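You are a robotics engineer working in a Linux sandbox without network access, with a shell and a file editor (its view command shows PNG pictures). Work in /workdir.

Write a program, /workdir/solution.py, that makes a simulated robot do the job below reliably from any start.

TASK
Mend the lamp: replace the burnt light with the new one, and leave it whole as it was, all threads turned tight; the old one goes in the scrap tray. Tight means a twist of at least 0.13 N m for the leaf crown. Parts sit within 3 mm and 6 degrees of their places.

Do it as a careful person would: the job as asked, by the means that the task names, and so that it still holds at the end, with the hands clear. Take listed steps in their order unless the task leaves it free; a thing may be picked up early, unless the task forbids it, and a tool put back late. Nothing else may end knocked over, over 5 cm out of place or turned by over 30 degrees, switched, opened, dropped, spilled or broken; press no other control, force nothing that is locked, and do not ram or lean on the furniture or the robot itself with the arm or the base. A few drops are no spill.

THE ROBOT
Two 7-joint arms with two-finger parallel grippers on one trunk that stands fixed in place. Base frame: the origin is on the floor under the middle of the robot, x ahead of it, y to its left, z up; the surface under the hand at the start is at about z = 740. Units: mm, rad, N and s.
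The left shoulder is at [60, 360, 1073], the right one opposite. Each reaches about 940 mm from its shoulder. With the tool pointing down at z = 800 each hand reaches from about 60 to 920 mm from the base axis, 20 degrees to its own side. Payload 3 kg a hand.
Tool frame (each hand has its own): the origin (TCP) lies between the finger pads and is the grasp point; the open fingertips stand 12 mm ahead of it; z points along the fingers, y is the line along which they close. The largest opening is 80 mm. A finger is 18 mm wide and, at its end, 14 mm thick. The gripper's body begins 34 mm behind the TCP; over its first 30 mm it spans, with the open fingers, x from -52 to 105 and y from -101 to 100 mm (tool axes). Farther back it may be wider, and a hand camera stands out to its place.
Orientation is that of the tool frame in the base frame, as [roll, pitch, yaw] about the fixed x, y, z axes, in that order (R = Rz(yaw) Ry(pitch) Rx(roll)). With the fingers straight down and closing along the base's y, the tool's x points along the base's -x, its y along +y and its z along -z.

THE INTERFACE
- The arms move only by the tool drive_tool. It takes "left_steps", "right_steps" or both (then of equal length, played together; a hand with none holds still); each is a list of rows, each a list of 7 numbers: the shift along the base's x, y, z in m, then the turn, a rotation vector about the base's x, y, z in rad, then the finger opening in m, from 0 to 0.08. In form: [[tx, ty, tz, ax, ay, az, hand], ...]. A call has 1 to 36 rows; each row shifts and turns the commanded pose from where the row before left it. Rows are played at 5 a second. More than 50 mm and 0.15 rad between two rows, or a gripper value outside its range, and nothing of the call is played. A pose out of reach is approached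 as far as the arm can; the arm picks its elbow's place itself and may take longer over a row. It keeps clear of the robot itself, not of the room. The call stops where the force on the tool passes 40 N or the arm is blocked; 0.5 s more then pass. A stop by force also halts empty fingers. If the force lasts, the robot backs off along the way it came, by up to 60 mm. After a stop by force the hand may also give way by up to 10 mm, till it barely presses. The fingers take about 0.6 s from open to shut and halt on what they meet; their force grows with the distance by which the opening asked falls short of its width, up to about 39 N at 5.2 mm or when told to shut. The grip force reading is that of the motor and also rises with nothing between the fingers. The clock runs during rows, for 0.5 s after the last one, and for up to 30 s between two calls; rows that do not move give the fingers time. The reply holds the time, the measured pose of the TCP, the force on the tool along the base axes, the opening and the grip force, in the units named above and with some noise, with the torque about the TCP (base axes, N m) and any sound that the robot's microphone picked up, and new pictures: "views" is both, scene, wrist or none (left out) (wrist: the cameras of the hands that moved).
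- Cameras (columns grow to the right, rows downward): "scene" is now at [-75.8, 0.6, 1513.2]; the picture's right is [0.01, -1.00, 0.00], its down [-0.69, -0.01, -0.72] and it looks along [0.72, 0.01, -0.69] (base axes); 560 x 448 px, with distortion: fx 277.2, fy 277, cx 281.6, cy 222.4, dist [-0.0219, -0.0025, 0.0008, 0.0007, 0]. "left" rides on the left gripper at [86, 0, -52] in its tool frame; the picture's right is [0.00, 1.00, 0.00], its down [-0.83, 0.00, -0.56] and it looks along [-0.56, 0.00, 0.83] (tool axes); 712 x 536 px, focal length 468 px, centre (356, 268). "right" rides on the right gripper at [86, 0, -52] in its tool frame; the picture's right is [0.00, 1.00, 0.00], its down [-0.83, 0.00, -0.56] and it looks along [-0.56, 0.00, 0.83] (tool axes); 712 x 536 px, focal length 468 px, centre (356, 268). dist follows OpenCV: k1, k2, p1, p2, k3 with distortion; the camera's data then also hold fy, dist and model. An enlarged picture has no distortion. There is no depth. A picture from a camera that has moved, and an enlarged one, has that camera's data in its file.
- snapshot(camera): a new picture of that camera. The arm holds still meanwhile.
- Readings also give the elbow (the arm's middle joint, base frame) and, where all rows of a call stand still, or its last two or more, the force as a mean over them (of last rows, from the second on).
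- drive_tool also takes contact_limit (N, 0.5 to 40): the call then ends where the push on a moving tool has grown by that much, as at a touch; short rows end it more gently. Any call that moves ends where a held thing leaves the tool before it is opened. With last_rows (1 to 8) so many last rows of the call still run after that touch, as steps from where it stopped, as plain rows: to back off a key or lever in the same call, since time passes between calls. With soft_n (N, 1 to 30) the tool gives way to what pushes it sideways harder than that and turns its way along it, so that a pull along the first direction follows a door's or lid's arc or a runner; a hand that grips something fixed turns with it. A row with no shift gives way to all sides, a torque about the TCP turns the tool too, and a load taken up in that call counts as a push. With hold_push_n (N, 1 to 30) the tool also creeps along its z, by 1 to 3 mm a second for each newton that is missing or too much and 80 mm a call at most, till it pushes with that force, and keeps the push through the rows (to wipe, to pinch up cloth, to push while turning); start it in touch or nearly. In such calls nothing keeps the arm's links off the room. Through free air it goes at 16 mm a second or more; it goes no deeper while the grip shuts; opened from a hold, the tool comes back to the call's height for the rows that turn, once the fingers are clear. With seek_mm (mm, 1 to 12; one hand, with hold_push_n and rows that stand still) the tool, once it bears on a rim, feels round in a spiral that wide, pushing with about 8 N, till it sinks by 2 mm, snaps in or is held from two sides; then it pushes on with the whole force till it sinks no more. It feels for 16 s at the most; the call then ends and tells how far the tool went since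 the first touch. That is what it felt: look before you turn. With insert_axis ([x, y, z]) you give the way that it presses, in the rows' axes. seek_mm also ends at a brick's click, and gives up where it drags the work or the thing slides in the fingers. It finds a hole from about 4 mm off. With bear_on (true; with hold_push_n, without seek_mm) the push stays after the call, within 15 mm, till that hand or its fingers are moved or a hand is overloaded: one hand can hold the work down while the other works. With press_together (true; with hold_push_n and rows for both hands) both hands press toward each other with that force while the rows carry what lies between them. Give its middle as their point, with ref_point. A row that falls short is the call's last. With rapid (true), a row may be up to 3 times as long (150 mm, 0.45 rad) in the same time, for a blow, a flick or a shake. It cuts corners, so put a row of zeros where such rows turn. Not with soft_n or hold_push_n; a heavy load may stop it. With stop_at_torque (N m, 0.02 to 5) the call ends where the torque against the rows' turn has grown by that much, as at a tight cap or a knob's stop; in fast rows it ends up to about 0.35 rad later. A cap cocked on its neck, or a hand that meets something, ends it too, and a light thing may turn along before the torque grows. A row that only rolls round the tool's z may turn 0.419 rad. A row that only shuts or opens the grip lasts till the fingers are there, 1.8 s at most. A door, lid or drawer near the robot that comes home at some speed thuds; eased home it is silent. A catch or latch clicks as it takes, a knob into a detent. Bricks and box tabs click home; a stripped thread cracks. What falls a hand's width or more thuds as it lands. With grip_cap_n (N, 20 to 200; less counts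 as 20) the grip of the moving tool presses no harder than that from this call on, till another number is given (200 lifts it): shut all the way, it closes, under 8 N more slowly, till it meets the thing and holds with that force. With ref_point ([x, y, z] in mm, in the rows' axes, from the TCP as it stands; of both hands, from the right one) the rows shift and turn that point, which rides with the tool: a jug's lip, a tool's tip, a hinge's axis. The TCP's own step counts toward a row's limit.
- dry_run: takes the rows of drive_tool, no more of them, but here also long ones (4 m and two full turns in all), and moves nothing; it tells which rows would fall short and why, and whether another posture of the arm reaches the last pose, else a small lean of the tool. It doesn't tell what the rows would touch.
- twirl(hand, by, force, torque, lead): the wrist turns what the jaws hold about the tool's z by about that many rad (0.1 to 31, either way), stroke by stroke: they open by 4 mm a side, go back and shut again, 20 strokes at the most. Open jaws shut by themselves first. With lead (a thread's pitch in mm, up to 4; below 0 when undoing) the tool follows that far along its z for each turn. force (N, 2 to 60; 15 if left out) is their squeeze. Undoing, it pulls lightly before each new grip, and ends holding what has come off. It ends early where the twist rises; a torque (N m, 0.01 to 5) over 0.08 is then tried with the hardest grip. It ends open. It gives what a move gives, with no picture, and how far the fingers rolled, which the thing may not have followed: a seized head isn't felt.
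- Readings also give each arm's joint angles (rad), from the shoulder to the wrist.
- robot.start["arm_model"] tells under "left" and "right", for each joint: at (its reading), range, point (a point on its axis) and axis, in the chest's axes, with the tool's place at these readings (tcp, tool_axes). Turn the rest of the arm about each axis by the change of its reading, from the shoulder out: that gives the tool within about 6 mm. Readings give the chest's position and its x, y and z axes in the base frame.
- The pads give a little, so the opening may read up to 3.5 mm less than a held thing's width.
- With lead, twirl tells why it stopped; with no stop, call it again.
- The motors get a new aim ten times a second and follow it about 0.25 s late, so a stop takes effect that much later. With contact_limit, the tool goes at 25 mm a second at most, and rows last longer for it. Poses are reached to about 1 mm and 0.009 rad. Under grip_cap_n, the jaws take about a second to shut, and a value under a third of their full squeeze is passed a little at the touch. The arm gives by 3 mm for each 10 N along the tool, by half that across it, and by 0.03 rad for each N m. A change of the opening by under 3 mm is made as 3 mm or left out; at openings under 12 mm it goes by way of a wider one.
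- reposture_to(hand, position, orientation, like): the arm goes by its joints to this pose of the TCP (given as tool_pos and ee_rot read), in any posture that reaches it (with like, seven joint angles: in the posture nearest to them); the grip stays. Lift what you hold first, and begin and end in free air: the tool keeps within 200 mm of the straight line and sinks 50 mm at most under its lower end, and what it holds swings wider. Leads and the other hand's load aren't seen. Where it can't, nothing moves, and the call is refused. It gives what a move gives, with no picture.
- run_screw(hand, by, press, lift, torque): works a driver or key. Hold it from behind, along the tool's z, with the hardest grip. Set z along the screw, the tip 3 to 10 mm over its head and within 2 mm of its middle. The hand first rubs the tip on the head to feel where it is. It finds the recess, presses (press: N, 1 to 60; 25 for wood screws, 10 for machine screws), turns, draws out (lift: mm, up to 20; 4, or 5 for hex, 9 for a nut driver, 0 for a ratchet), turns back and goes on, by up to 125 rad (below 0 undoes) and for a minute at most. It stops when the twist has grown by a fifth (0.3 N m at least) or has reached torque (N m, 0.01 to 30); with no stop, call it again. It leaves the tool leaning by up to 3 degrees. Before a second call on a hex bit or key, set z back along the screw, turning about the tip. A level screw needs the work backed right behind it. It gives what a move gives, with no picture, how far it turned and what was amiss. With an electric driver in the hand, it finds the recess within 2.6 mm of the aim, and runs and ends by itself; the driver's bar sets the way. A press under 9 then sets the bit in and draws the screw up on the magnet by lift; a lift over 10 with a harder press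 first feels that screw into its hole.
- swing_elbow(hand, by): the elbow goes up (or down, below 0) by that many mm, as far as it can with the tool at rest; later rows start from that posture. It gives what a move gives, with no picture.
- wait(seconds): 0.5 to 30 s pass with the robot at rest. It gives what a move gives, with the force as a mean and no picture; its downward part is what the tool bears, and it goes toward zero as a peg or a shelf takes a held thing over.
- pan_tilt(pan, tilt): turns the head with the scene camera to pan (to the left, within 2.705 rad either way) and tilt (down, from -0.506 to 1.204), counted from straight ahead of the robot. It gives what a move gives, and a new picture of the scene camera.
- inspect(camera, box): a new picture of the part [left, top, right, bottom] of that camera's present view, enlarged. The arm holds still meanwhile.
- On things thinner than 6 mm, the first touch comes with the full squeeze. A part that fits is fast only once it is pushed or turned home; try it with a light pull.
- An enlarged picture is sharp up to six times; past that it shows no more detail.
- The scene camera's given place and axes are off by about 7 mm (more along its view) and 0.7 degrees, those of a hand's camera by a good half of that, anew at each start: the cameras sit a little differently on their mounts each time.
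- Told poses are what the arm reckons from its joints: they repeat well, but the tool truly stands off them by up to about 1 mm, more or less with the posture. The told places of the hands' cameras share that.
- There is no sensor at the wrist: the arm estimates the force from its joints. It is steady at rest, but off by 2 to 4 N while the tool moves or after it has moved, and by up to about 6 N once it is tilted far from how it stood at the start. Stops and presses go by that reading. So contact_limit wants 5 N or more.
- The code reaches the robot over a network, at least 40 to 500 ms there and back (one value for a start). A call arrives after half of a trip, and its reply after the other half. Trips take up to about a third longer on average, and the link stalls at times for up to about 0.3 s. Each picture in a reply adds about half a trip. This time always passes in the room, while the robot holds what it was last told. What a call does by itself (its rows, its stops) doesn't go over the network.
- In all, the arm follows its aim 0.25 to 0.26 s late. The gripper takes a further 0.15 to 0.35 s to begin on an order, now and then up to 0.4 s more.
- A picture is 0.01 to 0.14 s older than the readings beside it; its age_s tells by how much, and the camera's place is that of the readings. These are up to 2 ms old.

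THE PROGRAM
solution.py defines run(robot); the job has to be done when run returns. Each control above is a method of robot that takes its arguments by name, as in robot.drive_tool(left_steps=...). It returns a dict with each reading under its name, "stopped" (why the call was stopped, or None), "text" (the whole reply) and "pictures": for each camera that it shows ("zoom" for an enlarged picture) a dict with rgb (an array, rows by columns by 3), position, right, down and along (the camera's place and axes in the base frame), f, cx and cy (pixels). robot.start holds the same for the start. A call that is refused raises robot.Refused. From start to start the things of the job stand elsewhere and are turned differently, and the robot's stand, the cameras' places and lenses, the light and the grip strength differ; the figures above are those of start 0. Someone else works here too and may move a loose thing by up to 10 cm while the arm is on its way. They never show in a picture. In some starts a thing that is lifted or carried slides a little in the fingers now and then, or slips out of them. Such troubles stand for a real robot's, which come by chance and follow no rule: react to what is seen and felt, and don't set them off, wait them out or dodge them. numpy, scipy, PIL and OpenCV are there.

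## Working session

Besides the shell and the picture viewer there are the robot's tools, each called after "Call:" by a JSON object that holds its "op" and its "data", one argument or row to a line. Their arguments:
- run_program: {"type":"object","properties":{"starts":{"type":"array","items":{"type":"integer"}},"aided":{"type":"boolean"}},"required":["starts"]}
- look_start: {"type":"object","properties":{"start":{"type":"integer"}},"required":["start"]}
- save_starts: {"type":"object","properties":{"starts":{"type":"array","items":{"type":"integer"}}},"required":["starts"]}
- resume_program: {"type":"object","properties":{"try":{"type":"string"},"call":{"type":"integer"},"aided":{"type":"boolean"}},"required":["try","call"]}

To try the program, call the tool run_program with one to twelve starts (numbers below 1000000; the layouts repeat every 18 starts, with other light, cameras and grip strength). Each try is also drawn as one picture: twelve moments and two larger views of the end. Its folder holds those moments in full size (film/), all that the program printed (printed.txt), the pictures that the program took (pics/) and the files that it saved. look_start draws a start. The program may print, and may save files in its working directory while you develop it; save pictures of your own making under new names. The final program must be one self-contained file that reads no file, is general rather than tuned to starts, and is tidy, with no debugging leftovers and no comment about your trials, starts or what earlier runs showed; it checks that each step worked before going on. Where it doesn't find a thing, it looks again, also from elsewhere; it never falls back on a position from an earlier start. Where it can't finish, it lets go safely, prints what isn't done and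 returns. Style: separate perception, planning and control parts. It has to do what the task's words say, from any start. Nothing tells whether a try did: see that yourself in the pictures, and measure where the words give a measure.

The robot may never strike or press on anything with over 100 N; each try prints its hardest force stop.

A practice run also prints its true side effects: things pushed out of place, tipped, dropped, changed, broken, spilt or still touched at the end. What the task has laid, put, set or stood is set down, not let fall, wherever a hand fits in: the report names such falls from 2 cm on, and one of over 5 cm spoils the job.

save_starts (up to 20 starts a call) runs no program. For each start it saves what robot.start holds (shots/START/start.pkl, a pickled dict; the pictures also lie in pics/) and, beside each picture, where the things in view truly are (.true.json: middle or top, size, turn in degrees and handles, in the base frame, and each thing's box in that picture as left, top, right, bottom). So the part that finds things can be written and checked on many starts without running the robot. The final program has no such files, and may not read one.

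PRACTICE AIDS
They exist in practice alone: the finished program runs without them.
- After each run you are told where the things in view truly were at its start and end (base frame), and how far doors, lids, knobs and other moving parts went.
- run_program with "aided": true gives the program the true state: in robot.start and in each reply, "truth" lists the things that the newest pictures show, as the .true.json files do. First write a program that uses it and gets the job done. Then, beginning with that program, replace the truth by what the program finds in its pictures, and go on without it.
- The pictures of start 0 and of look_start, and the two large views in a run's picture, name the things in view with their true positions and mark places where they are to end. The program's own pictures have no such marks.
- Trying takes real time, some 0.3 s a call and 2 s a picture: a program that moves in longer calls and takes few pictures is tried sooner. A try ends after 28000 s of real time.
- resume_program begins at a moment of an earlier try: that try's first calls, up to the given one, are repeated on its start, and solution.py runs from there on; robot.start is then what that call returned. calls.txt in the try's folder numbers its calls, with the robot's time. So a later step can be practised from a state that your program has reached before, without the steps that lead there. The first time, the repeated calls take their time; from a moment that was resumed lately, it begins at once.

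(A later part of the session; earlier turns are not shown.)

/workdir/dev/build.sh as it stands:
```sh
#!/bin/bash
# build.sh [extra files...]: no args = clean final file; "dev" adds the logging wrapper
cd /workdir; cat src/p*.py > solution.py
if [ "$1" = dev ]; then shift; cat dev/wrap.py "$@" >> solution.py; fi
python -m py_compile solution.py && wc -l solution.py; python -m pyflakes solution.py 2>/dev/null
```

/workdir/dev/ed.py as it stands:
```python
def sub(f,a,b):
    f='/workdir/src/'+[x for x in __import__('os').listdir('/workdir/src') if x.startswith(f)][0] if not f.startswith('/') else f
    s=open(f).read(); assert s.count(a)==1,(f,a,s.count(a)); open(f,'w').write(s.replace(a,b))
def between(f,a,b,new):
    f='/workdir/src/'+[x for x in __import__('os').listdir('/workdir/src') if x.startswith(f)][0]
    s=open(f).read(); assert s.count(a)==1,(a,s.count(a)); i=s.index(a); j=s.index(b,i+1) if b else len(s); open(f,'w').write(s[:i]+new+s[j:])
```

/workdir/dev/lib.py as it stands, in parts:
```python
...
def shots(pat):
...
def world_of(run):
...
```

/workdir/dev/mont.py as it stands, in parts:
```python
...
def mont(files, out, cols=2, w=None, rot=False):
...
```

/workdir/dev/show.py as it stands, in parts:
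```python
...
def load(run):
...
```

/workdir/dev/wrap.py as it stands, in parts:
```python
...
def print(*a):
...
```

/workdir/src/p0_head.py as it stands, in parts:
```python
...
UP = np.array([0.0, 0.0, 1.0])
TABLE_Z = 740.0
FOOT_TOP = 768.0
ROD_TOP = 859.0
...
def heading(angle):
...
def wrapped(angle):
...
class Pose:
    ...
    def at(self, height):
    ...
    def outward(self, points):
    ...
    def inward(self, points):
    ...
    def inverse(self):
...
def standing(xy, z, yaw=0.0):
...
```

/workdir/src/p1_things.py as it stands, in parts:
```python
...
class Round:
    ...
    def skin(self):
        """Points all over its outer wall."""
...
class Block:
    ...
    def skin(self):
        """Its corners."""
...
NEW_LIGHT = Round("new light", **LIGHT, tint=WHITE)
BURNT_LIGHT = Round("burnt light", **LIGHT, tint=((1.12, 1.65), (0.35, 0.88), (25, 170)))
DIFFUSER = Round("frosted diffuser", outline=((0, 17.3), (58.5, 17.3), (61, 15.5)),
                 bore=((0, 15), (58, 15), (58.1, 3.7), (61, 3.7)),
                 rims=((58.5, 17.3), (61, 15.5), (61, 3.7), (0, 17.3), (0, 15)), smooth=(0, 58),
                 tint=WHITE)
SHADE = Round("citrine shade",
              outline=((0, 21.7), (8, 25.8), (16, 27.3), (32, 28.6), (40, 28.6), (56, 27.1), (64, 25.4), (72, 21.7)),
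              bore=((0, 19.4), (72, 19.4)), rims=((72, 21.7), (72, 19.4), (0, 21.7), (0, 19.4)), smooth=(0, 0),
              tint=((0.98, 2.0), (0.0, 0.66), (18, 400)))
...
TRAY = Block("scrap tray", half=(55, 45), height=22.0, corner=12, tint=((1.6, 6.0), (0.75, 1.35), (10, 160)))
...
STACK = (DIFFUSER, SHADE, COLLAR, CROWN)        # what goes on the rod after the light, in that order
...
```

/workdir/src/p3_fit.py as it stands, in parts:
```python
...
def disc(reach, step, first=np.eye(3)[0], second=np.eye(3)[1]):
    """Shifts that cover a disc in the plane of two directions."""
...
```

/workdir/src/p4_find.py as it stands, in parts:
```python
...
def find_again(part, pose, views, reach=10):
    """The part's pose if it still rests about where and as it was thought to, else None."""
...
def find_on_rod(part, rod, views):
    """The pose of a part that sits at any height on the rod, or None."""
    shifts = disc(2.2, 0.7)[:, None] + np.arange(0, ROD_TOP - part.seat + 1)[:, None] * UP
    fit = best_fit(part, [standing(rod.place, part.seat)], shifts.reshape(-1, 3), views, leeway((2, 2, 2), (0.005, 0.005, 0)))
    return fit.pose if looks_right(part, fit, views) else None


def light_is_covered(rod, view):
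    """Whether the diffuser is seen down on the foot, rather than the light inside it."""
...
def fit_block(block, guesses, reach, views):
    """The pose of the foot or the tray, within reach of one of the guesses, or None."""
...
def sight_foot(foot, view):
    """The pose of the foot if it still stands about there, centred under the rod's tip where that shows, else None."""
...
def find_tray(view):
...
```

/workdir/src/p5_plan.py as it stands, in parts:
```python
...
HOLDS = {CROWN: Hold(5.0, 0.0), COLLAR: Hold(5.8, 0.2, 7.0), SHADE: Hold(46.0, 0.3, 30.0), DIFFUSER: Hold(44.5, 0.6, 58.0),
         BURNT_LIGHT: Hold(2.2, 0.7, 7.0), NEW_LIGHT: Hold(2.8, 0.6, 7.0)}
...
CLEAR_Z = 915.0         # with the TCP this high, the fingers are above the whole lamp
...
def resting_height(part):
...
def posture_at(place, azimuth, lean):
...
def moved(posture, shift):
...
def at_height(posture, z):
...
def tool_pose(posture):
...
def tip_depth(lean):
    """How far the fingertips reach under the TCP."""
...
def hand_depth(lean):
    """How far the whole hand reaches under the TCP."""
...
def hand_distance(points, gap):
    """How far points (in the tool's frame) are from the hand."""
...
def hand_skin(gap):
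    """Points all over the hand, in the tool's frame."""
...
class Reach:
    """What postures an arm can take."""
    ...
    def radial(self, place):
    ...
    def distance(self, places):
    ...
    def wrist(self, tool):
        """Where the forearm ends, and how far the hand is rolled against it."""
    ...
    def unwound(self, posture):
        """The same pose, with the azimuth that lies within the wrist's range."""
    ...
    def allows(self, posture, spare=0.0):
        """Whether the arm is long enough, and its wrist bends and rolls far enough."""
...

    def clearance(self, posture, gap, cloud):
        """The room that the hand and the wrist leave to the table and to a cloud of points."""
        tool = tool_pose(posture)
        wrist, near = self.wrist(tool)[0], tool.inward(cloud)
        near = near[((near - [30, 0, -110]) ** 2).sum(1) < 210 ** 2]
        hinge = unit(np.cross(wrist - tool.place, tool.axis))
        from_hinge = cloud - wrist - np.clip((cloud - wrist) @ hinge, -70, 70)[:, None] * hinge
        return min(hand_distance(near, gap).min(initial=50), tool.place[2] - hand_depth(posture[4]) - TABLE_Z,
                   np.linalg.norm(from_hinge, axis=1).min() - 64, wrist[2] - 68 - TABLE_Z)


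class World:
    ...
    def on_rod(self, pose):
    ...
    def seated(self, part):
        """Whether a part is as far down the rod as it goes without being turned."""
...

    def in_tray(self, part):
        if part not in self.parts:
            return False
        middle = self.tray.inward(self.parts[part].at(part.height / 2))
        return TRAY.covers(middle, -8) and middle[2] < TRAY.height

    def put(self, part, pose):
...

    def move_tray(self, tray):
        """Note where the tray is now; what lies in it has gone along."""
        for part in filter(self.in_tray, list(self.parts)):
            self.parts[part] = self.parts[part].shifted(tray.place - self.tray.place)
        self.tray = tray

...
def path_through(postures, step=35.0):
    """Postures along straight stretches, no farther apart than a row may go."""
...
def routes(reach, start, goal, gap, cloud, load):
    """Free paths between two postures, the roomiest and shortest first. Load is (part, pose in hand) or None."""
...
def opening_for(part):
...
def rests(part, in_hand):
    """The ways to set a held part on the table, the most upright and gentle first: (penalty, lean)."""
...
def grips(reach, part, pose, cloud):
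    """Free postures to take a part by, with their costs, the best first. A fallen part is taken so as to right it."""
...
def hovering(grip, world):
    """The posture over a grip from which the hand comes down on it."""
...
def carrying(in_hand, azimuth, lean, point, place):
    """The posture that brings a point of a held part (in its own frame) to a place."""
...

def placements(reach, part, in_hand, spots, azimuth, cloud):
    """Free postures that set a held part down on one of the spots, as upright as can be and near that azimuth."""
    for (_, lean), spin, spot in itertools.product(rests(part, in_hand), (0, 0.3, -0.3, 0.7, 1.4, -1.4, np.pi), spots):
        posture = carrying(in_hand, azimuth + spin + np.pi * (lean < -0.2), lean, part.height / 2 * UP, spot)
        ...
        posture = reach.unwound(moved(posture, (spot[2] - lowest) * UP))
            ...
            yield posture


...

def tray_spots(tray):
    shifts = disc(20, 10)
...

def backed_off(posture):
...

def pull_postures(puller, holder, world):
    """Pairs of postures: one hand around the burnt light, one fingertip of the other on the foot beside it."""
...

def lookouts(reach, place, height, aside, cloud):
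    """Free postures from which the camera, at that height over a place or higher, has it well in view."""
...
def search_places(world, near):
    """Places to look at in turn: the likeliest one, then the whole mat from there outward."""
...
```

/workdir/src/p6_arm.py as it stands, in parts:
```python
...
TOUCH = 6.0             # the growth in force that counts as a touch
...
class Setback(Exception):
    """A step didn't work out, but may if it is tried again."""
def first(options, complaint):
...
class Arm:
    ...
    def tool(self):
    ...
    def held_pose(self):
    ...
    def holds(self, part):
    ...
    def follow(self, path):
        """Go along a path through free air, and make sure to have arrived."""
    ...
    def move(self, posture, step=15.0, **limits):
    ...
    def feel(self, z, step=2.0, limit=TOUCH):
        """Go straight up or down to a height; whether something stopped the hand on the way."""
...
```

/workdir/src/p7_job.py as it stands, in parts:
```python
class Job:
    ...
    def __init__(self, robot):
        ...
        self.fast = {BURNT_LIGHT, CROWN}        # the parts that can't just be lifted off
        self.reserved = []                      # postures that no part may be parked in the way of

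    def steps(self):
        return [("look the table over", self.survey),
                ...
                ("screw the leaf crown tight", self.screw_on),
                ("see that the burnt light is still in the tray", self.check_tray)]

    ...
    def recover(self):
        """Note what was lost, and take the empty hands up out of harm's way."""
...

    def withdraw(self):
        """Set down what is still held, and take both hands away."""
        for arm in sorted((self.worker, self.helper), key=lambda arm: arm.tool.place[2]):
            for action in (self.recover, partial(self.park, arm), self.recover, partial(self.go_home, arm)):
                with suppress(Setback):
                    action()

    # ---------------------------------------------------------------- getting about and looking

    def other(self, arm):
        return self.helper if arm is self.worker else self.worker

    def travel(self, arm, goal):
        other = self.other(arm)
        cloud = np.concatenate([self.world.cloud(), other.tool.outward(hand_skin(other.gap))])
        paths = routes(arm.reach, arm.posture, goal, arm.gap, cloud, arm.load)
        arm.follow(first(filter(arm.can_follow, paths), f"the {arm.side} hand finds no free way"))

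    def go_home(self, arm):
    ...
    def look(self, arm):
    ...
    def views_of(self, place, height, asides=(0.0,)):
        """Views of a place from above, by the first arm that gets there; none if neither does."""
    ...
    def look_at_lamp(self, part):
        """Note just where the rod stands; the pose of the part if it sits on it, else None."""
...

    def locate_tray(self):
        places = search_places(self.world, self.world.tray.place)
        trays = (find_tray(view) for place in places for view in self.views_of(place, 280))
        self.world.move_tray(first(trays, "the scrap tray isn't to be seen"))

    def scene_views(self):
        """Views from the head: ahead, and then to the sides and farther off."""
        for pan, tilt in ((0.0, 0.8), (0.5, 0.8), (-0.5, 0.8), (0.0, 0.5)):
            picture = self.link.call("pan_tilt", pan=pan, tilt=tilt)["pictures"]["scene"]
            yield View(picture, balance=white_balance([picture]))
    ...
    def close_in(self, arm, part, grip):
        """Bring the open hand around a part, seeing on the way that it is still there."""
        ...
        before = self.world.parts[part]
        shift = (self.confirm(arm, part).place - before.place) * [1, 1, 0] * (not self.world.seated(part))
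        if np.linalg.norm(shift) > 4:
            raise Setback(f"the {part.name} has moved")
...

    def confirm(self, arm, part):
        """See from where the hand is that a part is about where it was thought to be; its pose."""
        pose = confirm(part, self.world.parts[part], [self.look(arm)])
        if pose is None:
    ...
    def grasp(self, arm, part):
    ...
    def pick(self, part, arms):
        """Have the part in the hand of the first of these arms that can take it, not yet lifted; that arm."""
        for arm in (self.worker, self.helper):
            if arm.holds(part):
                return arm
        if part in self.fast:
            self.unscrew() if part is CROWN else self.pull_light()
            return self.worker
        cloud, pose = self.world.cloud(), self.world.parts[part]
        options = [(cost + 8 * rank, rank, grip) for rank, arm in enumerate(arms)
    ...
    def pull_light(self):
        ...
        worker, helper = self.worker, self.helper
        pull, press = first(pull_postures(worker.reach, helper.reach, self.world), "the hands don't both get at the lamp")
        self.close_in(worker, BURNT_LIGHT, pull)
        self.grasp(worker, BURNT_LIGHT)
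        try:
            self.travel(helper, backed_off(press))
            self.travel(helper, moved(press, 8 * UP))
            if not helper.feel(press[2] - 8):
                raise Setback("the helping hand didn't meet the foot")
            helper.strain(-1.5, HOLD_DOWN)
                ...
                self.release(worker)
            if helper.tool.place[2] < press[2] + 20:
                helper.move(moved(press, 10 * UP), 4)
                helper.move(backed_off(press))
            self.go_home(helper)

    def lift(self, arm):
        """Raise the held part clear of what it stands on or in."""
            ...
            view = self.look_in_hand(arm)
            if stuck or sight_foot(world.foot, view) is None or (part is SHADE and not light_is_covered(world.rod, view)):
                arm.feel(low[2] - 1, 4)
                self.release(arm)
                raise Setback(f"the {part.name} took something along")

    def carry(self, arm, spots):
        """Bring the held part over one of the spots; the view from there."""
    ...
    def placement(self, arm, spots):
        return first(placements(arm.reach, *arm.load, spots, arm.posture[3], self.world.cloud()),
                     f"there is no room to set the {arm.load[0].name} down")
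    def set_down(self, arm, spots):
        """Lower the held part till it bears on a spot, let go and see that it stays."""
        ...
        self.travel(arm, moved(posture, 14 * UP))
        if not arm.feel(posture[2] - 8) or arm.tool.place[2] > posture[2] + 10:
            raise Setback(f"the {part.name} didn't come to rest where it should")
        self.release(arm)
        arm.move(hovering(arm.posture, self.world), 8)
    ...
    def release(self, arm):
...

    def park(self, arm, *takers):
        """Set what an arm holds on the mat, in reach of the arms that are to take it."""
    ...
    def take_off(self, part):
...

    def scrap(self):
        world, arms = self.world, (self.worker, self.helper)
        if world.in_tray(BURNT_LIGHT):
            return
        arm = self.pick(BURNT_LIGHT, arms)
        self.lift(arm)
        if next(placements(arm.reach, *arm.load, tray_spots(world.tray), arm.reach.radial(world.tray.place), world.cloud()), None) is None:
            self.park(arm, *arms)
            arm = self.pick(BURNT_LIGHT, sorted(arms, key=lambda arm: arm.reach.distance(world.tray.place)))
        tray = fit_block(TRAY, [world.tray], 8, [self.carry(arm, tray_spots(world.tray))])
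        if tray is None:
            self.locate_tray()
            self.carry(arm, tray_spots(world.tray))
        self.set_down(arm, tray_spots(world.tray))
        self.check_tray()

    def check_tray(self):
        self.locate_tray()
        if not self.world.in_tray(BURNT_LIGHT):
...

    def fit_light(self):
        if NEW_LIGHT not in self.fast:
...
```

```bash
cd /workdir/dev && cat > e7.py <<'E'
from ed import *
between('p5','def placements(','def tray_spots','''def placements(reach, part, in_hand, spots, cloud):
    """Free postures that set a held part down on one of the spots, as upright and as straight ahead as can be."""
    for (_, lean), spin, spot in itertools.product(rests(part, in_hand), (0, 0.3, -0.3, 0.7, 1.4, np.pi, 2.2, 4.6), spots):
        azimuth = reach.radial(spot) + reach.sign * (spin + np.pi * (lean < -0.2))
        posture = carrying(in_hand, azimuth, lean, part.height / 2 * UP, spot)
        lowest = min((tool_pose(posture) @ in_hand).outward(part.skin)[:, 2].min(), posture[2] - hand_depth(lean) - 1.1)
        posture = reach.unwound(moved(posture, (spot[2] - lowest) * UP))
        if (reach.allows(posture, 8) and reach.allows(moved(posture, 50 * UP))
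                and reach.clearance(posture, opening_for(part), cloud) > 1):
            yield posture


def parking_spots(world, part, reaches, near, reserved):
    """Roomy spots on the bare mat, in easy reach of those arms and, if can be, out of the way of later work."""
    spots, room = (values[::3, ::3][world.room[::3, ::3] > 60] for values in (world.grid, world.room))
    rooms = [room - 50, np.linalg.norm(spots - world.foot.place, axis=1) - 100, np.linalg.norm(spots - world.tray.place, axis=1) - 70]
    rooms += [np.linalg.norm((spots - pose.at(other.height / 2))[:, :2], axis=1) - 45 for other, pose in world.parts.items()]
    room = np.min(rooms + [190 - abs(reach.distance(spots) - 600) for reach in reaches], 0)
    costs = np.linalg.norm((spots - near)[:, :2], axis=1) - 12 * np.minimum(room, 65)
    sites = [world.rod, world.tray, *(pose for other, pose in world.parts.items() if other not in STACK)]
    reserved = reserved + [(reaches[-1], posture_at(site.place + 16 * UP, reaches[-1].radial(site.place), 0.65)) for site in sites]
    costs += [300 * sum(reach.clearance(posture, 46, spot + part.skin[::3], floor=0) < 15 for reach, posture in reserved)
              if free > 30 else 2000 for spot, free in zip(spots, room)]
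    return spots[costs.argsort()[:12]]


''')
sub('p5','''    def clearance(self, posture, gap, cloud):
        """The room that the hand and the wrist leave to the table and to a cloud of points."""''','''    def clearance(self, posture, gap, cloud, floor=TABLE_Z):
        """The room that the hand and the wrist leave to a cloud of points and to the floor under them."""''')
sub('p5','''hand_depth(posture[4]) - TABLE_Z,
                   np.linalg.norm(from_hinge, axis=1).min() - 64, wrist[2] - 68 - TABLE_Z)''','''hand_depth(posture[4]) - floor,
                   np.linalg.norm(from_hinge, axis=1).min() - 64, wrist[2] - 68 - floor)''')
between('p5','def pull_postures(','def lookouts','''def press_postures(holder, pull, world):
    """Postures that put one fingertip on the foot, across from a hand that holds the burnt light; the easiest first."""
    cloud, options = world.cloud(), []
    for apart, side in itertools.product(np.arange(2.3, 3.5, 0.15), (-1, 1)):
        way = pull[3] - apart * holder.sign
        place = world.rod.at(tip_depth(0.8)) - 33 * heading(way) + side * 47 * heading(way + np.pi / 2)
        cost = wrapped(way - holder.radial(place)) ** 2 + 3 * abs(heading(way) @ world.foot.turn).max()
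        options.append((cost, holder.unwound(posture_at(place, way, 0.8))))
    for cost, press in sorted(options, key=lambda option: option[0]):
        if (holder.allows(press, 12) and holder.allows(backed_off(press), 6) and holder.clearance(moved(press, 5 * UP), 80, cloud) > 3
                and hand_distance(tool_pose(pull).inward(tool_pose(press).outward(hand_skin(80))), 28).min() > 10):
            yield cost, press


def pull_postures(puller, holder, world):
    """Pairs of postures, the easiest first: one hand around the burnt light, and the other holding the foot down."""
    rod, cloud, options = world.rod, world.cloud(), []
    for turn, lean in itertools.product(np.arange(-2.2, 0.1, 0.1), (0.72, 0.8)):
        way = puller.radial(rod.place) + turn * puller.sign
        pull = puller.unwound(posture_at(rod.at(HOLDS[BURNT_LIGHT].tips + tip_depth(lean)) - 3 * heading(way), way, lean))
        if (puller.allows(pull, 12) and puller.allows(hovering(pull, world), 12)
                and puller.clearance(pull, opening_for(BURNT_LIGHT), cloud) > 1):
            options += [(cost + turn ** 2 + 3 * lean, pull, press) for cost, press in itertools.islice(press_postures(holder, pull, world), 1)]
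    return [option[1:] for option in sorted(options, key=lambda option: option[0])]


''')
sub('p5','''    def in_tray(self, part):''','''    def above(self, part):
        """The parts that stand higher on the rod than this one, from the top down."""
        tops = {other: pose.at(other.height)[2] for other, pose in self.parts.items() if self.on_rod(pose)}
        return sorted((other for other in tops if tops[other] > tops.get(part, np.inf)), key=tops.get, reverse=True)

    def in_tray(self, part):''')
sub('p5','''    def move_tray(self, tray):''','''    def shun(self, place):
        """Take a place on the mat for no longer bare."""
        self.room = np.minimum(self.room, np.linalg.norm((self.grid - place)[..., :2], axis=-1) + 1)

    def move_tray(self, tray):''')
# ---- job
sub('p7','''        self.reserved = []                      # postures that no part may be parked in the way of
''','''        self.reserved = []                      # postures that no part may be parked in the way of
        self.pulls = itertools.count()          # each pull on the burnt light is tried from another side
''')
sub('p7','''                ("see that the burnt light is still in the tray", self.check_tray)]''','''                ("see that the burnt light is still in the tray", self.scrap)]''')
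between('p7','    def withdraw(self):','    # ---------------------------------------------------------------- getting','''    def withdraw(self):
        """Set down what is still held, and take both hands away."""
        for arm in sorted((self.worker, self.helper), key=lambda arm: arm.tool.place[2]):
            for action in (self.park, self.let_go, self.go_home):
                with suppress(Setback):
                    self.recover()
                with suppress(Setback):
                    action(arm)

''')
sub('p7','''    def travel(self, arm, goal):
        other = self.other(arm)
        cloud = np.concatenate([self.world.cloud(), other.tool.outward(hand_skin(other.gap))])
        paths = routes(arm.reach, arm.posture, goal, arm.gap, cloud, arm.load)
        arm.follow(first(filter(arm.can_follow, paths), f"the {arm.side} hand finds no free way"))
''','''    def way_to(self, arm, goal, *onward):
        """A free path to a posture, and straight on through more, that the arm can follow; None if there is none."""
        other = self.other(arm)
        cloud = np.concatenate([self.world.cloud(), other.tool.outward(hand_skin(other.gap))])
        paths = itertools.islice(routes(arm.reach, arm.posture, goal, arm.gap, cloud, arm.load), 20)
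        return next(filter(arm.can_follow, (path + (path_through([goal, *onward], 15) if onward else []) for path in paths)), None)

    def travel(self, arm, goal):
        arm.follow(first([self.way_to(arm, goal)], f"the {arm.side} hand finds no free way"))
''')
sub('p7','self.confirm(arm, part).place','self.confirm(part, [self.look(arm)]).place')
sub('p7','''    def confirm(self, arm, part):
        """See from where the hand is that a part is about where it was thought to be; its pose."""
        pose = confirm(part, self.world.parts[part], [self.look(arm)])''','''    def confirm(self, part, views):
        """See that a part is about where it was thought to be; its pose."""
        pose = find_again(part, self.world.parts[part], views)''')
sub('p7','''        self.confirm(arm, part)
''','''        self.confirm(part, [self.look(arm)])
''')
sub('p7','''            if arm.holds(part):
                return arm
        if part in self.fast:''','''            if arm.holds(part):
                return arm
            self.park(arm, self.worker)
        for other in self.world.above(part):
            self.take_off(other)
        if part in self.fast:''')
sub('p7','''        pull, press = first(pull_postures(worker.reach, helper.reach, self.world), "the hands don't both get at the lamp")
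        self.close_in(worker, BURNT_LIGHT, pull)
        self.grasp(worker, BURNT_LIGHT)
        try:
            self.travel(helper, backed_off(press))
            self.travel(helper, moved(press, 8 * UP))
            if not helper.feel(press[2] - 8):
''','''        pairs = itertools.cycle(pull_postures(worker.reach, helper.reach, self.world))
        pull, _ = first(itertools.islice(pairs, next(self.pulls), None), "the hands don't both get at the lamp")
        self.close_in(worker, BURNT_LIGHT, pull)
        self.grasp(worker, BURNT_LIGHT)
        try:
            ways = (self.way_to(helper, backed_off(press), moved(press, 8 * UP)) for _, press in press_postures(helper.reach, pull, self.world))
            helper.follow(first(ways, "the helping hand doesn't get at the foot"))
            if not helper.feel(helper.posture[2] - 16):
''')
sub('p7','''            if helper.tool.place[2] < press[2] + 20:
                helper.move(moved(press, 10 * UP), 4)
                helper.move(backed_off(press))
''','''            if helper.tool.place[2] < FOOT_TOP + 35:
                press = at_height(helper.posture, helper.tool.place[2])
                helper.move(moved(press, 10 * UP), 4)
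                helper.move(backed_off(press))
''')
sub('p7','''            if stuck or sight_foot(world.foot, view) is None or (part is SHADE and not light_is_covered(world.rod, view)):
                arm.feel(low[2] - 1, 4)
                self.release(arm)
''','''            dragged = part is SHADE and world.seated(DIFFUSER) and not light_is_covered(world.rod, view)
            if stuck or dragged or sight_foot(world.foot, view) is None:
                arm.feel(low[2] - 1, 4)
                self.release(arm)
                arm.feel(CLEAR_Z, 5, 2 * TOUCH)
                for each in (DIFFUSER, SHADE) if dragged else (part,):
                    world.put(each, self.look_at_lamp(each) or standing(world.rod.place, resting_height(each)))
''')
sub('p7','placements(arm.reach, *arm.load, spots, arm.posture[3], self.world.cloud())','placements(arm.reach, *arm.load, spots, self.world.cloud())')
sub('p7','''        if not arm.feel(posture[2] - 8) or arm.tool.place[2] > posture[2] + 10:
''','''        if not arm.feel(posture[2] - 8) or arm.tool.place[2] > posture[2] + 10:
            self.world.shun(arm.held_pose.place)
''')
sub('p7','''    def park(self, arm, *takers):''','''    def let_go(self, arm):
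        """Set what an arm holds on whatever is under it."""
        if arm.load is not None:
            arm.feel(TABLE_Z + hand_depth(arm.posture[4]), 4)
            self.release(arm)

    def park(self, arm, *takers):''')
between('p7','    def scrap(self):','    def fit_light','''    def scrap(self):
        """Have the burnt light lie in the tray, and see that it does."""
        world, arms = self.world, (self.worker, self.helper)
        if not world.in_tray(BURNT_LIGHT):
            arm = self.pick(BURNT_LIGHT, arms)
            self.lift(arm)
            if next(placements(arm.reach, *arm.load, tray_spots(world.tray), world.cloud()), None) is None:
                self.park(arm, *arms)
                arm = self.pick(BURNT_LIGHT, sorted(arms, key=lambda arm: arm.reach.distance(world.tray.place)))
            if fit_block(TRAY, [world.tray], 8, [self.carry(arm, tray_spots(world.tray))]) is None:
                self.locate_tray()
                self.carry(arm, tray_spots(world.tray))
            self.set_down(arm, tray_spots(world.tray))
        self.confirm(BURNT_LIGHT, self.locate_tray())
        if not world.in_tray(BURNT_LIGHT):
            raise Setback("the burnt light isn't in the tray")

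''')
sub('p7','''    def locate_tray(self):
        places = search_places(self.world, self.world.tray.place)
        trays = (find_tray(view) for place in places for view in self.views_of(place, 280))
        self.world.move_tray(first(trays, "the scrap tray isn't to be seen"))
''','''    def locate_tray(self):
        """Note where the tray is now; the views that showed it."""
        for place in search_places(self.world, self.world.tray.place):
            views = self.views_of(place, 280)
            for tray in filter(None, map(find_tray, views)):
                self.world.move_tray(tray)
                return views
        raise Setback("the scrap tray isn't to be seen")
''')
sub('p4','''    shifts = disc(2.2, 0.7)[:, None] + np.arange(0, ROD_TOP - part.seat + 1)[:, None] * UP
''','''    shifts = disc(4.3 if part in (DIFFUSER, SHADE) else 2.2, 0.7)[:, None] + np.arange(0, ROD_TOP - part.seat + 1)[:, None] * UP
''')
E
python e7.py; cd ..; dev/build.sh dev; ls shots | head -30; python - <<'E'
import json,glob
for s in range(18):
    f=glob.glob(f'/workdir/shots/{s}/**/*scene*.true.json',recursive=True)
    if f:
        T=json.load(open(f[0])); T=T if isinstance(T,list) else T.get('things',T)
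        print(s,[(t['name'][:9],t['centre'][:2],t.get('yaw')) for t in T if 'centre' in t and t['name'] in('marble lamp foot','scrap tray','new light') or 'leaf' in t['name'] and 'crown' not in t['name']])
E
```

```text
1816 solution.py
0
1
10
11
12
13
14
15
16
17
2
3
4
5
6
7
8
9
0 [('new light', [622.0, 158.0], 0.0), ('scrap tra', [725.0, -40.0], -90.0)]
1 [('new light', [669.0, -133.0], 95.0), ('scrap tra', [625.0, -240.0], -90.0), ('marble la', [635.0, 10.0], -90.0)]
2 [('new light', [752.0, -86.0], 58.0), ('scrap tra', [644.0, -128.0], 126.0), ('marble la', [685.0, 110.0], -90.0)]
3 [('new light', [649.0, -51.0], 151.0)]
4 [('new light', [645.0, 48.0], 108.0), ('scrap tra', [775.0, -90.0], -90.0), ('marble la', [785.0, 160.0], -90.0)]
5 [('new light', [754.0, -18.0], 24.0), ('scrap tra', [725.0, -140.0], -90.0)]
6 [('new light', [523.0, 114.0], 66.0), ('scrap tra', [519.0, -16.0], -107.0), ('marble la', [635.0, 160.0], -90.0)]
7 [('new light', [596.0, 124.0], -78.0), ('marble la', [685.0, 10.0], -90.0), ('scrap tra', [675.0, -240.0], -90.0)]
8 [('new light', [675.0, 40.0], -130.0), ('marble la', [635.0, 160.0], -90.0), ('scrap tra', [598.0, -68.0], 178.0), ('pineapple', [941.0, 173.0], -96.0)]
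9 [('new light', [821.0, 6.0], -62.0), ('scrap tra', [704.0, -53.0], -88.0), ('marble la', [735.0, 110.0], -90.0)]
10 [('new light', [835.0, 42.0], -44.0), ('scrap tra', [676.0, -25.0], -130.0)]
11 [('new light', [654.0, -220.0], -146.0), ('marble la', [785.0, 10.0], -90.0)]
12 [('new light', [714.0, -68.0], -120.0), ('scrap tra', [669.0, -157.0], -1.0), ('marble la', [735.0, 60.0], -90.0)]
13 [('new light', [687.0, 60.0], 112.0), ('scrap tra', [508.0, 22.0], 142.0), ('marble la', [635.0, 160.0], -90.0)]
14 [('new light', [659.0, -77.0], 96.0), ('marble la', [785.0, 60.0], -90.0), ('scrap tra', [775.0, -190.0], -90.0)]
15 [('new light', [656.0, 30.0], 108.0), ('scrap tra', [824.0, -50.0], 124.0), ('marble la', [785.0, 160.0], -90.0)]
16 [('new light', [664.0, 30.0], -27.0), ('marble la', [785.0, 160.0], -90.0)]
17 [('new light', [667.0, -126.0], -78.0), ('marble la', [685.0, 110.0], -90.0), ('scrap tra', [750.0, -18.0], -11.0)]
```

```bash
cd /workdir && cat > dev/t_plan.py <<'E'
from lib import *
L,R=Reach('left'),Reach('right'); ims=[]
for run in sys.argv[1:]:
    W=world_of(run); nl=[e for e in shots(run) if NEW_LIGHT in e['parts']][0]['parts'][NEW_LIGHT]
    W.parts={BURNT_LIGHT:W.rod,NEW_LIGHT:nl}; t0=time.time()
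    pairs=pull_postures(L,R,W); pair=pairs[0]; t1=time.time()-t0
    for p in STACK: W.parts[p]=standing(W.rod.place,p.seat)
    out=[]; t0=time.time()
    for p in STACK[::-1]:
        c,g=next(grips(L,p,W.parts[p],W.cloud())); ih=tool_pose(g).inverse()@W.parts.pop(p)
        q=next(placements(L,p,ih,parking_spots(W,p,[L],W.rod.place,list(zip((L,R),pair))),W.cloud()))
        rt=next(routes(L,moved(g,(871-p.seat)*UP),moved(q,40*UP),46,W.cloud(),(p,ih)),[])
        W.parts[p]=tool_pose(q)@ih; out.append((round(L.distance(q)),round(q[3]-L.radial(q),1),len(rt)))
    t2=time.time()-t0; t0=time.time()
    gn=next(grips(L,NEW_LIGHT,W.parts[NEW_LIGHT],W.cloud()),None)
    rt=next(routes(L,moved(q,60*UP),at_height(pair[0],885),46,W.cloud(),None),[])
    r2=next(routes(R,R.home,backed_off(pair[1]),80,W.cloud(),None),[])
    ih=tool_pose(pair[0]).inverse()@W.parts.pop(BURNT_LIGHT); q=next(placements(L,BURNT_LIGHT,ih,tray_spots(W.tray),W.cloud()),None)
    print(run,len(pairs),pair[0][3:],pair[1][3:],np.array(out).tolist(),gn and (round(gn[0],1),gn[1][3:]),len(rt),len(r2),q is not None and q[3:],np.round([t1,t2,time.time()-t0],1))
    im=np.dstack([W.bare*120,(W.room>0)*90,W.bare*0]).astype(np.uint8); im=cv2.resize(im,None,fx=2,fy=2,interpolation=0)
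    for P,col in ((W.cloud(),(0,0,255)),(tool_pose(pair[0]).outward(hand_skin(28)),(0,255,255)),(tool_pose(pair[1]).outward(hand_skin(80)),(255,255,255))):
        ij=np.clip(((P-W.grid[0,0])[:,:2]/4).astype(int),0,np.array(im.shape[:2])-1); im[ij[:,0],ij[:,1]]=col
    ims.append(im[::-1,::-1])
mont(ims,'pics/m.png',4)
E
python dev/t_plan.py 012_start{0,1,2,3,4,6,7} 011_start5
```

```text
Traceback (most recent call last):
  File "/workdir/dev/t_plan.py", line 4, in <module>
    W=world_of(run); nl=[e for e in shots(run) if NEW_LIGHT in e['parts']][0]['parts'][NEW_LIGHT]
                        ~~~~~~~~~~~~~~~~~~~~~~~~~~~~~~~~~~~~~~~~~~~~~~~~~~^^^
IndexError: list index out of range
```

View /workdir/pics/m.png

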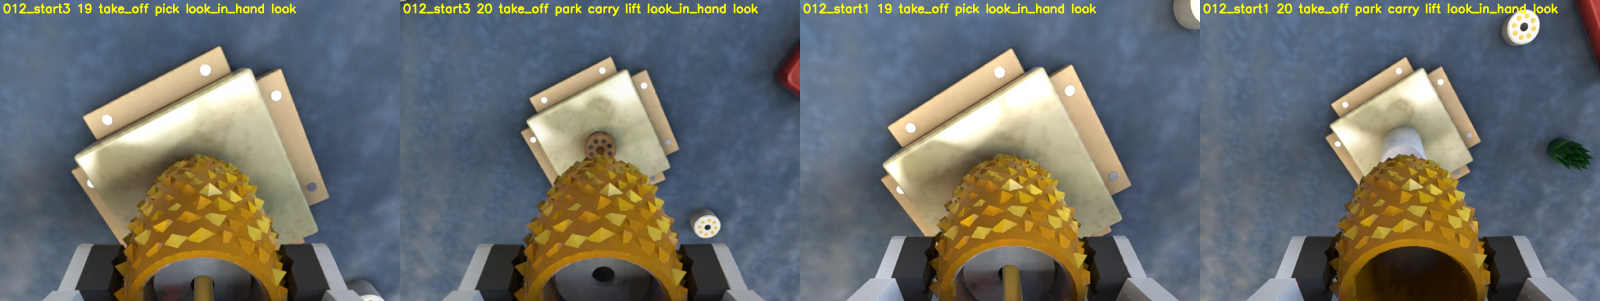

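```bash
cd /workdir && python dev/t_plan.py 011_start0 012_start{1,2,3,4,6,7} 011_start5
```

```text
011_start0 11 [5.06 0.8 ] [-4.6  0.8] [[598.0, 0.0, 6.0], [511.0, 0.0, 9.0], [655.0, 0.0, 12.0], [644.0, 0.0, 9.0]] (np.float64(0.0), array([-0.35,  0.6 ])) 53 27 [-0.26  0.8 ] [0.2 2.  0.9]
012_start1 23 [4.64 0.72] [-4.88  0.8 ] [[680.0, -0.0, 9.0], [506.0, 0.0, 8.0], [674.0, 0.0, 9.0], [561.0, -0.0, 9.0]] (np.float64(0.0), array([-0.68,  0.6 ])) 39 29 [-0.52  0.72] [0.3 2.  0.2]
012_start2 21 [4.3  0.72] [0.77 0.8 ] [[508.0, -0.0, 9.0], [619.0, 0.0, 9.0], [625.0, 0.0, 9.0], [715.0, 0.0, 10.0]] (np.float64(0.0), array([-0.57,  0.6 ])) 39 20 [0.7  0.72] [0.2 1.2 0.2]
012_start3 6 [4.63 0.72] [-4.88  0.8 ] [[660.0, -0.0, 9.0], [613.0, 0.0, 10.0], [704.0, 0.0, 12.0], [561.0, -0.0, 10.0]] (np.float64(0.0), array([-0.61,  0.6 ])) 45 29 False [0.1 1.1 0.5]
012_start4 6 [4.81 0.72] [-4.7  0.8] [[648.0, 0.0, 8.0], [583.0, -0.0, 8.0], [530.0, 0.0, 9.0], [717.0, -0.0, 9.0]] (np.float64(0.0), array([-0.49,  0.6 ])) 44 28 [-0.56  0.72] [0.2 1.8 0.3]
012_start6 22 [4.35 0.72] [0.81 0.8 ] [[505.0, 0.0, 9.0], [699.0, 0.0, 9.0], [621.0, -0.0, 9.0], [579.0, -0.0, 14.0]] (np.float64(0.2), array([0.03, 0.6 ])) 35 23 [0.01 0.72] [0.2 1.3 0.2]
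012_start7 15 [4.77 0.8 ] [-4.89  0.8 ] [[715.0, 0.0, 9.0], [566.0, 0.0, 8.0], [667.0, 0.0, 9.0], [593.0, 0.0, 9.0]] (np.float64(0.0), array([-0.41,  0.6 ])) 49 30 [-0.07  0.8 ] [0.1 1.5 0.3]
011_start5 18 [4.93 0.8 ] [-4.74  0.8 ] [[553.0, 0.0, 7.0], [659.0, 0.0, 9.0], [673.0, -0.0, 9.0], [571.0, -0.0, 13.0]] (np.float64(0.0), array([-0.5,  0.6])) 44 28 [0.06 0.8 ] [0.2 1.4 0.2]
```

Call:
{"op": "run_program", "data": {
  "starts": [8,9,10,11,12,13,14,15,16,17,18,21],
  "aided": true
}}

```text
start 8: the program ran to its end; ended at 654 s after 399 calls; force stops 0; side effects: none; picture: runs/013_start8/film.png
truly, at the start (base frame, mm): citrine shade middle [635.0, 160.0, 804.0], turned -90.0 degrees; brass collar middle [635.0, 160.0, 842.0], turned -90.0 degrees; new light middle [675.0, 40.0, 748.0], turned -130.0 degrees; leaf crown middle [635.0, 160.0, 871.0], turned -90.0 degrees; scrap tray top [598.0, -68.0, 744.0], turned 178.0 degrees; marble lamp foot middle [635.0, 160.0, 800.0], turned -90.0 degrees; scrap tray middle [598.0, -68.0, 751.0], turned 178.0 degrees; pineapple lamp leaflet middle [941.0, 173.0, 873.0], turned -96.0 degrees
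truly, at the end (base frame, mm): citrine shade middle [635.0, 161.0, 804.0], turned -90.0 degrees; brass collar middle [635.0, 160.0, 842.0], turned -93.0 degrees; leaf crown middle [635.0, 160.0, 871.0], turned 20.0 degrees; burnt light middle [598.0, -67.0, 752.0], turned 105.0 degrees; scrap tray top [599.0, -69.0, 744.0], turned 178.0 degrees
488 leaf crown has slid too far in the fingers; 649 done: the lamp is mended;

start 9: the program ran to its end; ended at 693 s after 403 calls; force stops 0; side effects: none; picture: runs/013_start9/film.png
truly, at the start (base frame, mm): citrine shade middle [735.0, 110.0, 804.0], turned -90.0 degrees; brass collar middle [735.0, 110.0, 842.0], turned -90.0 degrees; new light middle [821.0, 6.0, 748.0], turned -62.0 degrees; leaf crown middle [735.0, 110.0, 871.0], turned -90.0 degrees; scrap tray top [704.0, -53.0, 744.0], turned -88.0 degrees; scrap tray middle [704.0, -53.0, 751.0], turned -88.0 degrees; marble lamp foot middle [735.0, 110.0, 800.0], turned -90.0 degrees
truly, at the end (base frame, mm): citrine shade middle [736.0, 109.0, 804.0], turned -92.0 degrees; brass collar middle [735.0, 109.0, 842.0], turned -93.0 degrees; leaf crown middle [735.0, 110.0, 871.0], turned 21.0 degrees; burnt light middle [704.0, -55.0, 752.0], turned -44.0 degrees; scrap tray top [704.0, -54.0, 744.0], turned -89.0 degrees
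688 done: the lamp is mended;

start 10: the program ran to its end; ended at 658 s after 377 calls; force stops 0; side effects: none; picture: runs/013_start10/film.png
truly, at the start (base frame, mm): citrine shade middle [785.0, 160.0, 804.0], turned -90.0 degrees; brass collar middle [785.0, 160.0, 842.0], turned -90.0 degrees; new light middle [835.0, 42.0, 748.0], turned -44.0 degrees; leaf crown middle [785.0, 160.0, 871.0], turned -90.0 degrees; scrap tray top [676.0, -25.0, 744.0], turned -130.0 degrees; scrap tray middle [676.0, -25.0, 751.0], turned -130.0 degrees
truly, at the end (base frame, mm): citrine shade middle [786.0, 159.0, 804.0], turned -91.0 degrees; brass collar middle [786.0, 160.0, 842.0], turned -90.0 degrees; leaf crown middle [785.0, 160.0, 871.0], turned 32.0 degrees; burnt light middle [676.0, -25.0, 752.0], turned -44.0 degrees; scrap tray top [676.0, -25.0, 744.0], turned -130.0 degrees
187 citrine shade slipped out of the hand; 653 done: the lamp is mended;

start 11: the program ran to its end; ended at 739 s after 368 calls; force stops 0; side effects: none; picture: runs/013_start11/film.png
truly, at the start (base frame, mm): citrine shade middle [785.0, 10.0, 804.0], turned -90.0 degrees; brass collar middle [785.0, 10.0, 842.0], turned -90.0 degrees; new light middle [654.0, -220.0, 748.0], turned -146.0 degrees; leaf crown middle [785.0, 10.0, 871.0], turned -90.0 degrees; scrap tray top [807.0, -127.0, 744.0], turned -109.0 degrees; marble lamp foot middle [785.0, 10.0, 800.0], turned -90.0 degrees
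truly, at the end (base frame, mm): citrine shade middle [785.0, 10.0, 804.0], turned -89.0 degrees; brass collar middle [785.0, 11.0, 842.0], turned -89.0 degrees; leaf crown middle [785.0, 10.0, 871.0], turned 33.0 degrees; burnt light middle [797.0, -123.0, 752.0], turned -28.0 degrees; scrap tray top [808.0, -128.0, 744.0], turned -109.0 degrees
732 done: the lamp is mended;

start 12: the program ran to its end; ended at 619 s after 360 calls; force stops 0; side effects: none; picture: runs/013_start12/film.png
truly, at the start (base frame, mm): citrine shade middle [735.0, 60.0, 804.0], turned -90.0 degrees; brass collar middle [735.0, 60.0, 842.0], turned -90.0 degrees; new light middle [714.0, -68.0, 748.0], turned -120.0 degrees; leaf crown middle [735.0, 60.0, 871.0], turned -90.0 degrees; scrap tray top [669.0, -157.0, 744.0], turned -1.0 degrees; scrap tray middle [669.0, -157.0, 751.0], turned -1.0 degrees; marble lamp foot middle [735.0, 60.0, 800.0], turned -90.0 degrees
truly, at the end (base frame, mm): citrine shade middle [735.0, 61.0, 804.0], turned -95.0 degrees; brass collar middle [735.0, 60.0, 842.0], turned -92.0 degrees; leaf crown middle [735.0, 60.0, 871.0], turned 31.0 degrees; burnt light middle [671.0, -158.0, 752.0], turned -62.0 degrees; scrap tray top [669.0, -158.0, 744.0], turned -1.0 degrees
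613 done: the lamp is mended;

start 13: the program ran to its end; ended at 692 s after 372 calls; force stops 0; side effects: none; picture: runs/013_start13/film.png
truly, at the start (base frame, mm): citrine shade middle [635.0, 160.0, 804.0], turned -90.0 degrees; brass collar middle [635.0, 160.0, 842.0], turned -90.0 degrees; new light middle [687.0, 60.0, 748.0], turned 112.0 degrees; leaf crown middle [635.0, 160.0, 871.0], turned -90.0 degrees; scrap tray top [508.0, 22.0, 744.0], turned 142.0 degrees; scrap tray middle [508.0, 22.0, 751.0], turned 142.0 degrees; marble lamp foot middle [635.0, 160.0, 800.0], turned -90.0 degrees
truly, at the end (base frame, mm): citrine shade middle [634.0, 161.0, 804.0], turned -89.0 degrees; brass collar middle [635.0, 161.0, 842.0], turned -95.0 degrees; leaf crown middle [635.0, 160.0, 871.0], turned 21.0 degrees; burnt light middle [508.0, 23.0, 752.0], turned 63.0 degrees; scrap tray top [508.0, 22.0, 744.0], turned 142.0 degrees
686 done: the lamp is mended;

start 14: the program ran to its end; ended at 681 s after 394 calls; force stops 0; side effects: none; picture: runs/013_start14/film.png
truly, at the start (base frame, mm): citrine shade middle [785.0, 60.0, 804.0], turned -90.0 degrees; brass collar middle [785.0, 60.0, 842.0], turned -90.0 degrees; new light middle [659.0, -77.0, 748.0], turned 96.0 degrees; leaf crown middle [785.0, 60.0, 871.0], turned -90.0 degrees; scrap tray top [775.0, -190.0, 744.0], turned -90.0 degrees; marble lamp foot middle [785.0, 60.0, 800.0], turned -90.0 degrees; scrap tray middle [775.0, -190.0, 751.0], turned -90.0 degrees
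truly, at the end (base frame, mm): citrine shade middle [785.0, 59.0, 804.0], turned -90.0 degrees; brass collar middle [786.0, 59.0, 842.0], turned -90.0 degrees; leaf crown middle [785.0, 60.0, 871.0], turned 23.0 degrees; burnt light middle [774.0, -190.0, 752.0], turned -23.0 degrees; scrap tray top [775.0, -190.0, 744.0], turned -90.0 degrees
676 done: the lamp is mended;

start 15: the program ran to its end; ended at 649 s after 402 calls; force stops 0; side effects: none; picture: runs/013_start15/film.png
truly, at the start (base frame, mm): citrine shade middle [785.0, 160.0, 804.0], turned -90.0 degrees; brass collar middle [785.0, 160.0, 842.0], turned -90.0 degrees; new light middle [656.0, 30.0, 748.0], turned 108.0 degrees; leaf crown middle [785.0, 160.0, 871.0], turned -90.0 degrees; scrap tray top [824.0, -50.0, 744.0], turned 124.0 degrees; scrap tray middle [824.0, -50.0, 751.0], turned 124.0 degrees; marble lamp foot middle [785.0, 160.0, 800.0], turned -90.0 degrees
truly, at the end (base frame, mm): citrine shade middle [785.0, 160.0, 804.0], turned -91.0 degrees; brass collar middle [785.0, 160.0, 842.0], turned -92.0 degrees; leaf crown middle [785.0, 160.0, 871.0], turned 32.0 degrees; burnt light middle [823.0, -50.0, 752.0], turned -42.0 degrees; scrap tray top [825.0, -51.0, 744.0], turned 124.0 degrees
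148 brass collar slipped out of the hand; 166 brass collar slipped out of the hand; 644 done: the lamp is mended;

start 16: the program ran to its end; ended at 417 s after 481 calls; force stops 0; side effects: none; picture: runs/013_start16/film.png
truly, at the start (base frame, mm): citrine shade middle [785.0, 160.0, 804.0], turned -90.0 degrees; brass collar middle [785.0, 160.0, 842.0], turned -90.0 degrees; new light middle [664.0, 30.0, 748.0], turned -27.0 degrees; leaf crown middle [785.0, 160.0, 871.0], turned -90.0 degrees; scrap tray top [775.0, -90.0, 744.0], turned -90.0 degrees; marble lamp foot middle [785.0, 160.0, 800.0], turned -90.0 degrees
truly, at the end (base frame, mm): frosted diffuser middle [754.0, 475.0, 770.0], turned -70.0 degrees; citrine shade middle [586.0, 285.0, 776.0], turned -83.0 degrees; brass collar middle [609.0, 164.0, 747.0], turned -95.0 degrees; new light middle [785.0, 160.0, 776.0], turned -13.0 degrees; leaf crown middle [706.0, 308.0, 762.0], turned 160.0 degrees; burnt light middle [765.0, -100.0, 752.0], turned -28.0 degrees; scrap tray top [775.0, -91.0, 744.0], turned -90.0 degrees; marble lamp foot middle [785.0, 160.0, 800.0], turned -90.0 degrees; pineapple lamp leaflet middle [1017.0, 156.0, 873.0], turned -106.0 degrees
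351 frosted diffuser isn't where it was; 375 left hand finds no free way; 377 left hand finds no free way; 397 not done: put on the frosted diffuser; put on the citrine sh;

start 17: the program ran to its end; ended at 605 s after 345 calls; force stops 0; side effects: none; picture: runs/013_start17/film.png
truly, at the start (base frame, mm): citrine shade middle [685.0, 110.0, 804.0], turned -90.0 degrees; brass collar middle [685.0, 110.0, 842.0], turned -90.0 degrees; new light middle [667.0, -126.0, 748.0], turned -78.0 degrees; leaf crown middle [685.0, 110.0, 871.0], turned -90.0 degrees; scrap tray top [750.0, -18.0, 744.0], turned -11.0 degrees; marble lamp foot middle [685.0, 110.0, 800.0], turned -90.0 degrees; scrap tray middle [750.0, -18.0, 751.0], turned -11.0 degrees
truly, at the end (base frame, mm): citrine shade middle [685.0, 110.0, 804.0], turned -89.0 degrees; brass collar middle [685.0, 109.0, 842.0], turned -89.0 degrees; leaf crown middle [685.0, 110.0, 871.0], turned 18.0 degrees; burnt light middle [744.0, -17.0, 752.0], turned 75.0 degrees; scrap tray top [751.0, -18.0, 744.0], turned -11.0 degrees
600 done: the lamp is mended;

start 18: the program ran to its end; ended at 647 s after 395 calls; force stops 0; side effects: none; picture: runs/013_start18/film.png
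truly, at the start (base frame, mm): citrine shade middle [735.0, 210.0, 804.0], turned -90.0 degrees; brass collar middle [735.0, 210.0, 842.0], turned -90.0 degrees; new light middle [622.0, 158.0, 748.0], turned 0.0 degrees; leaf crown middle [735.0, 210.0, 871.0], turned -90.0 degrees; scrap tray top [725.0, -40.0, 744.0], turned -90.0 degrees; marble lamp foot middle [735.0, 210.0, 800.0], turned -90.0 degrees; scrap tray middle [725.0, -40.0, 751.0], turned -90.0 degrees
truly, at the end (base frame, mm): citrine shade middle [736.0, 211.0, 804.0], turned -90.0 degrees; brass collar middle [735.0, 210.0, 842.0], turned -90.0 degrees; leaf crown middle [735.0, 210.0, 871.0], turned 25.0 degrees; burnt light middle [725.0, -39.0, 752.0], turned -12.0 degrees; scrap tray top [725.0, -40.0, 744.0], turned -90.0 degrees
432 brass collar slipped out of the hand; 643 done: the lamp is mended;

start 21: the program ran to its end; ended at 731 s after 505 calls; force stops 0; side effects: none; picture: runs/013_start21/film.png
truly, at the start (base frame, mm): citrine shade middle [785.0, 10.0, 804.0], turned -90.0 degrees; brass collar middle [785.0, 10.0, 842.0], turned -90.0 degrees; new light middle [649.0, -52.0, 748.0], turned 151.0 degrees; leaf crown middle [785.0, 10.0, 871.0], turned -90.0 degrees; scrap tray top [761.0, -230.0, 744.0], turned -56.0 degrees; scrap tray middle [761.0, -230.0, 751.0], turned -56.0 degrees
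truly, at the end (base frame, mm): citrine shade middle [785.0, 11.0, 804.0], turned -90.0 degrees; brass collar middle [784.0, 11.0, 842.0], turned -90.0 degrees; leaf crown middle [784.0, 11.0, 875.0], turned -151.0 degrees; burnt light middle [761.0, -231.0, 752.0], turned -28.0 degrees; scrap tray top [761.0, -230.0, 744.0], turned -56.0 degrees
350 burnt light isn't where it was; 656 left arm fell short; 660 left arm fell short; 711 leaf crown has slid too far in the fingers; 724 leaf crown took something along; 724 not done: screw the leaf crown tight; see that the burnt lig;
```

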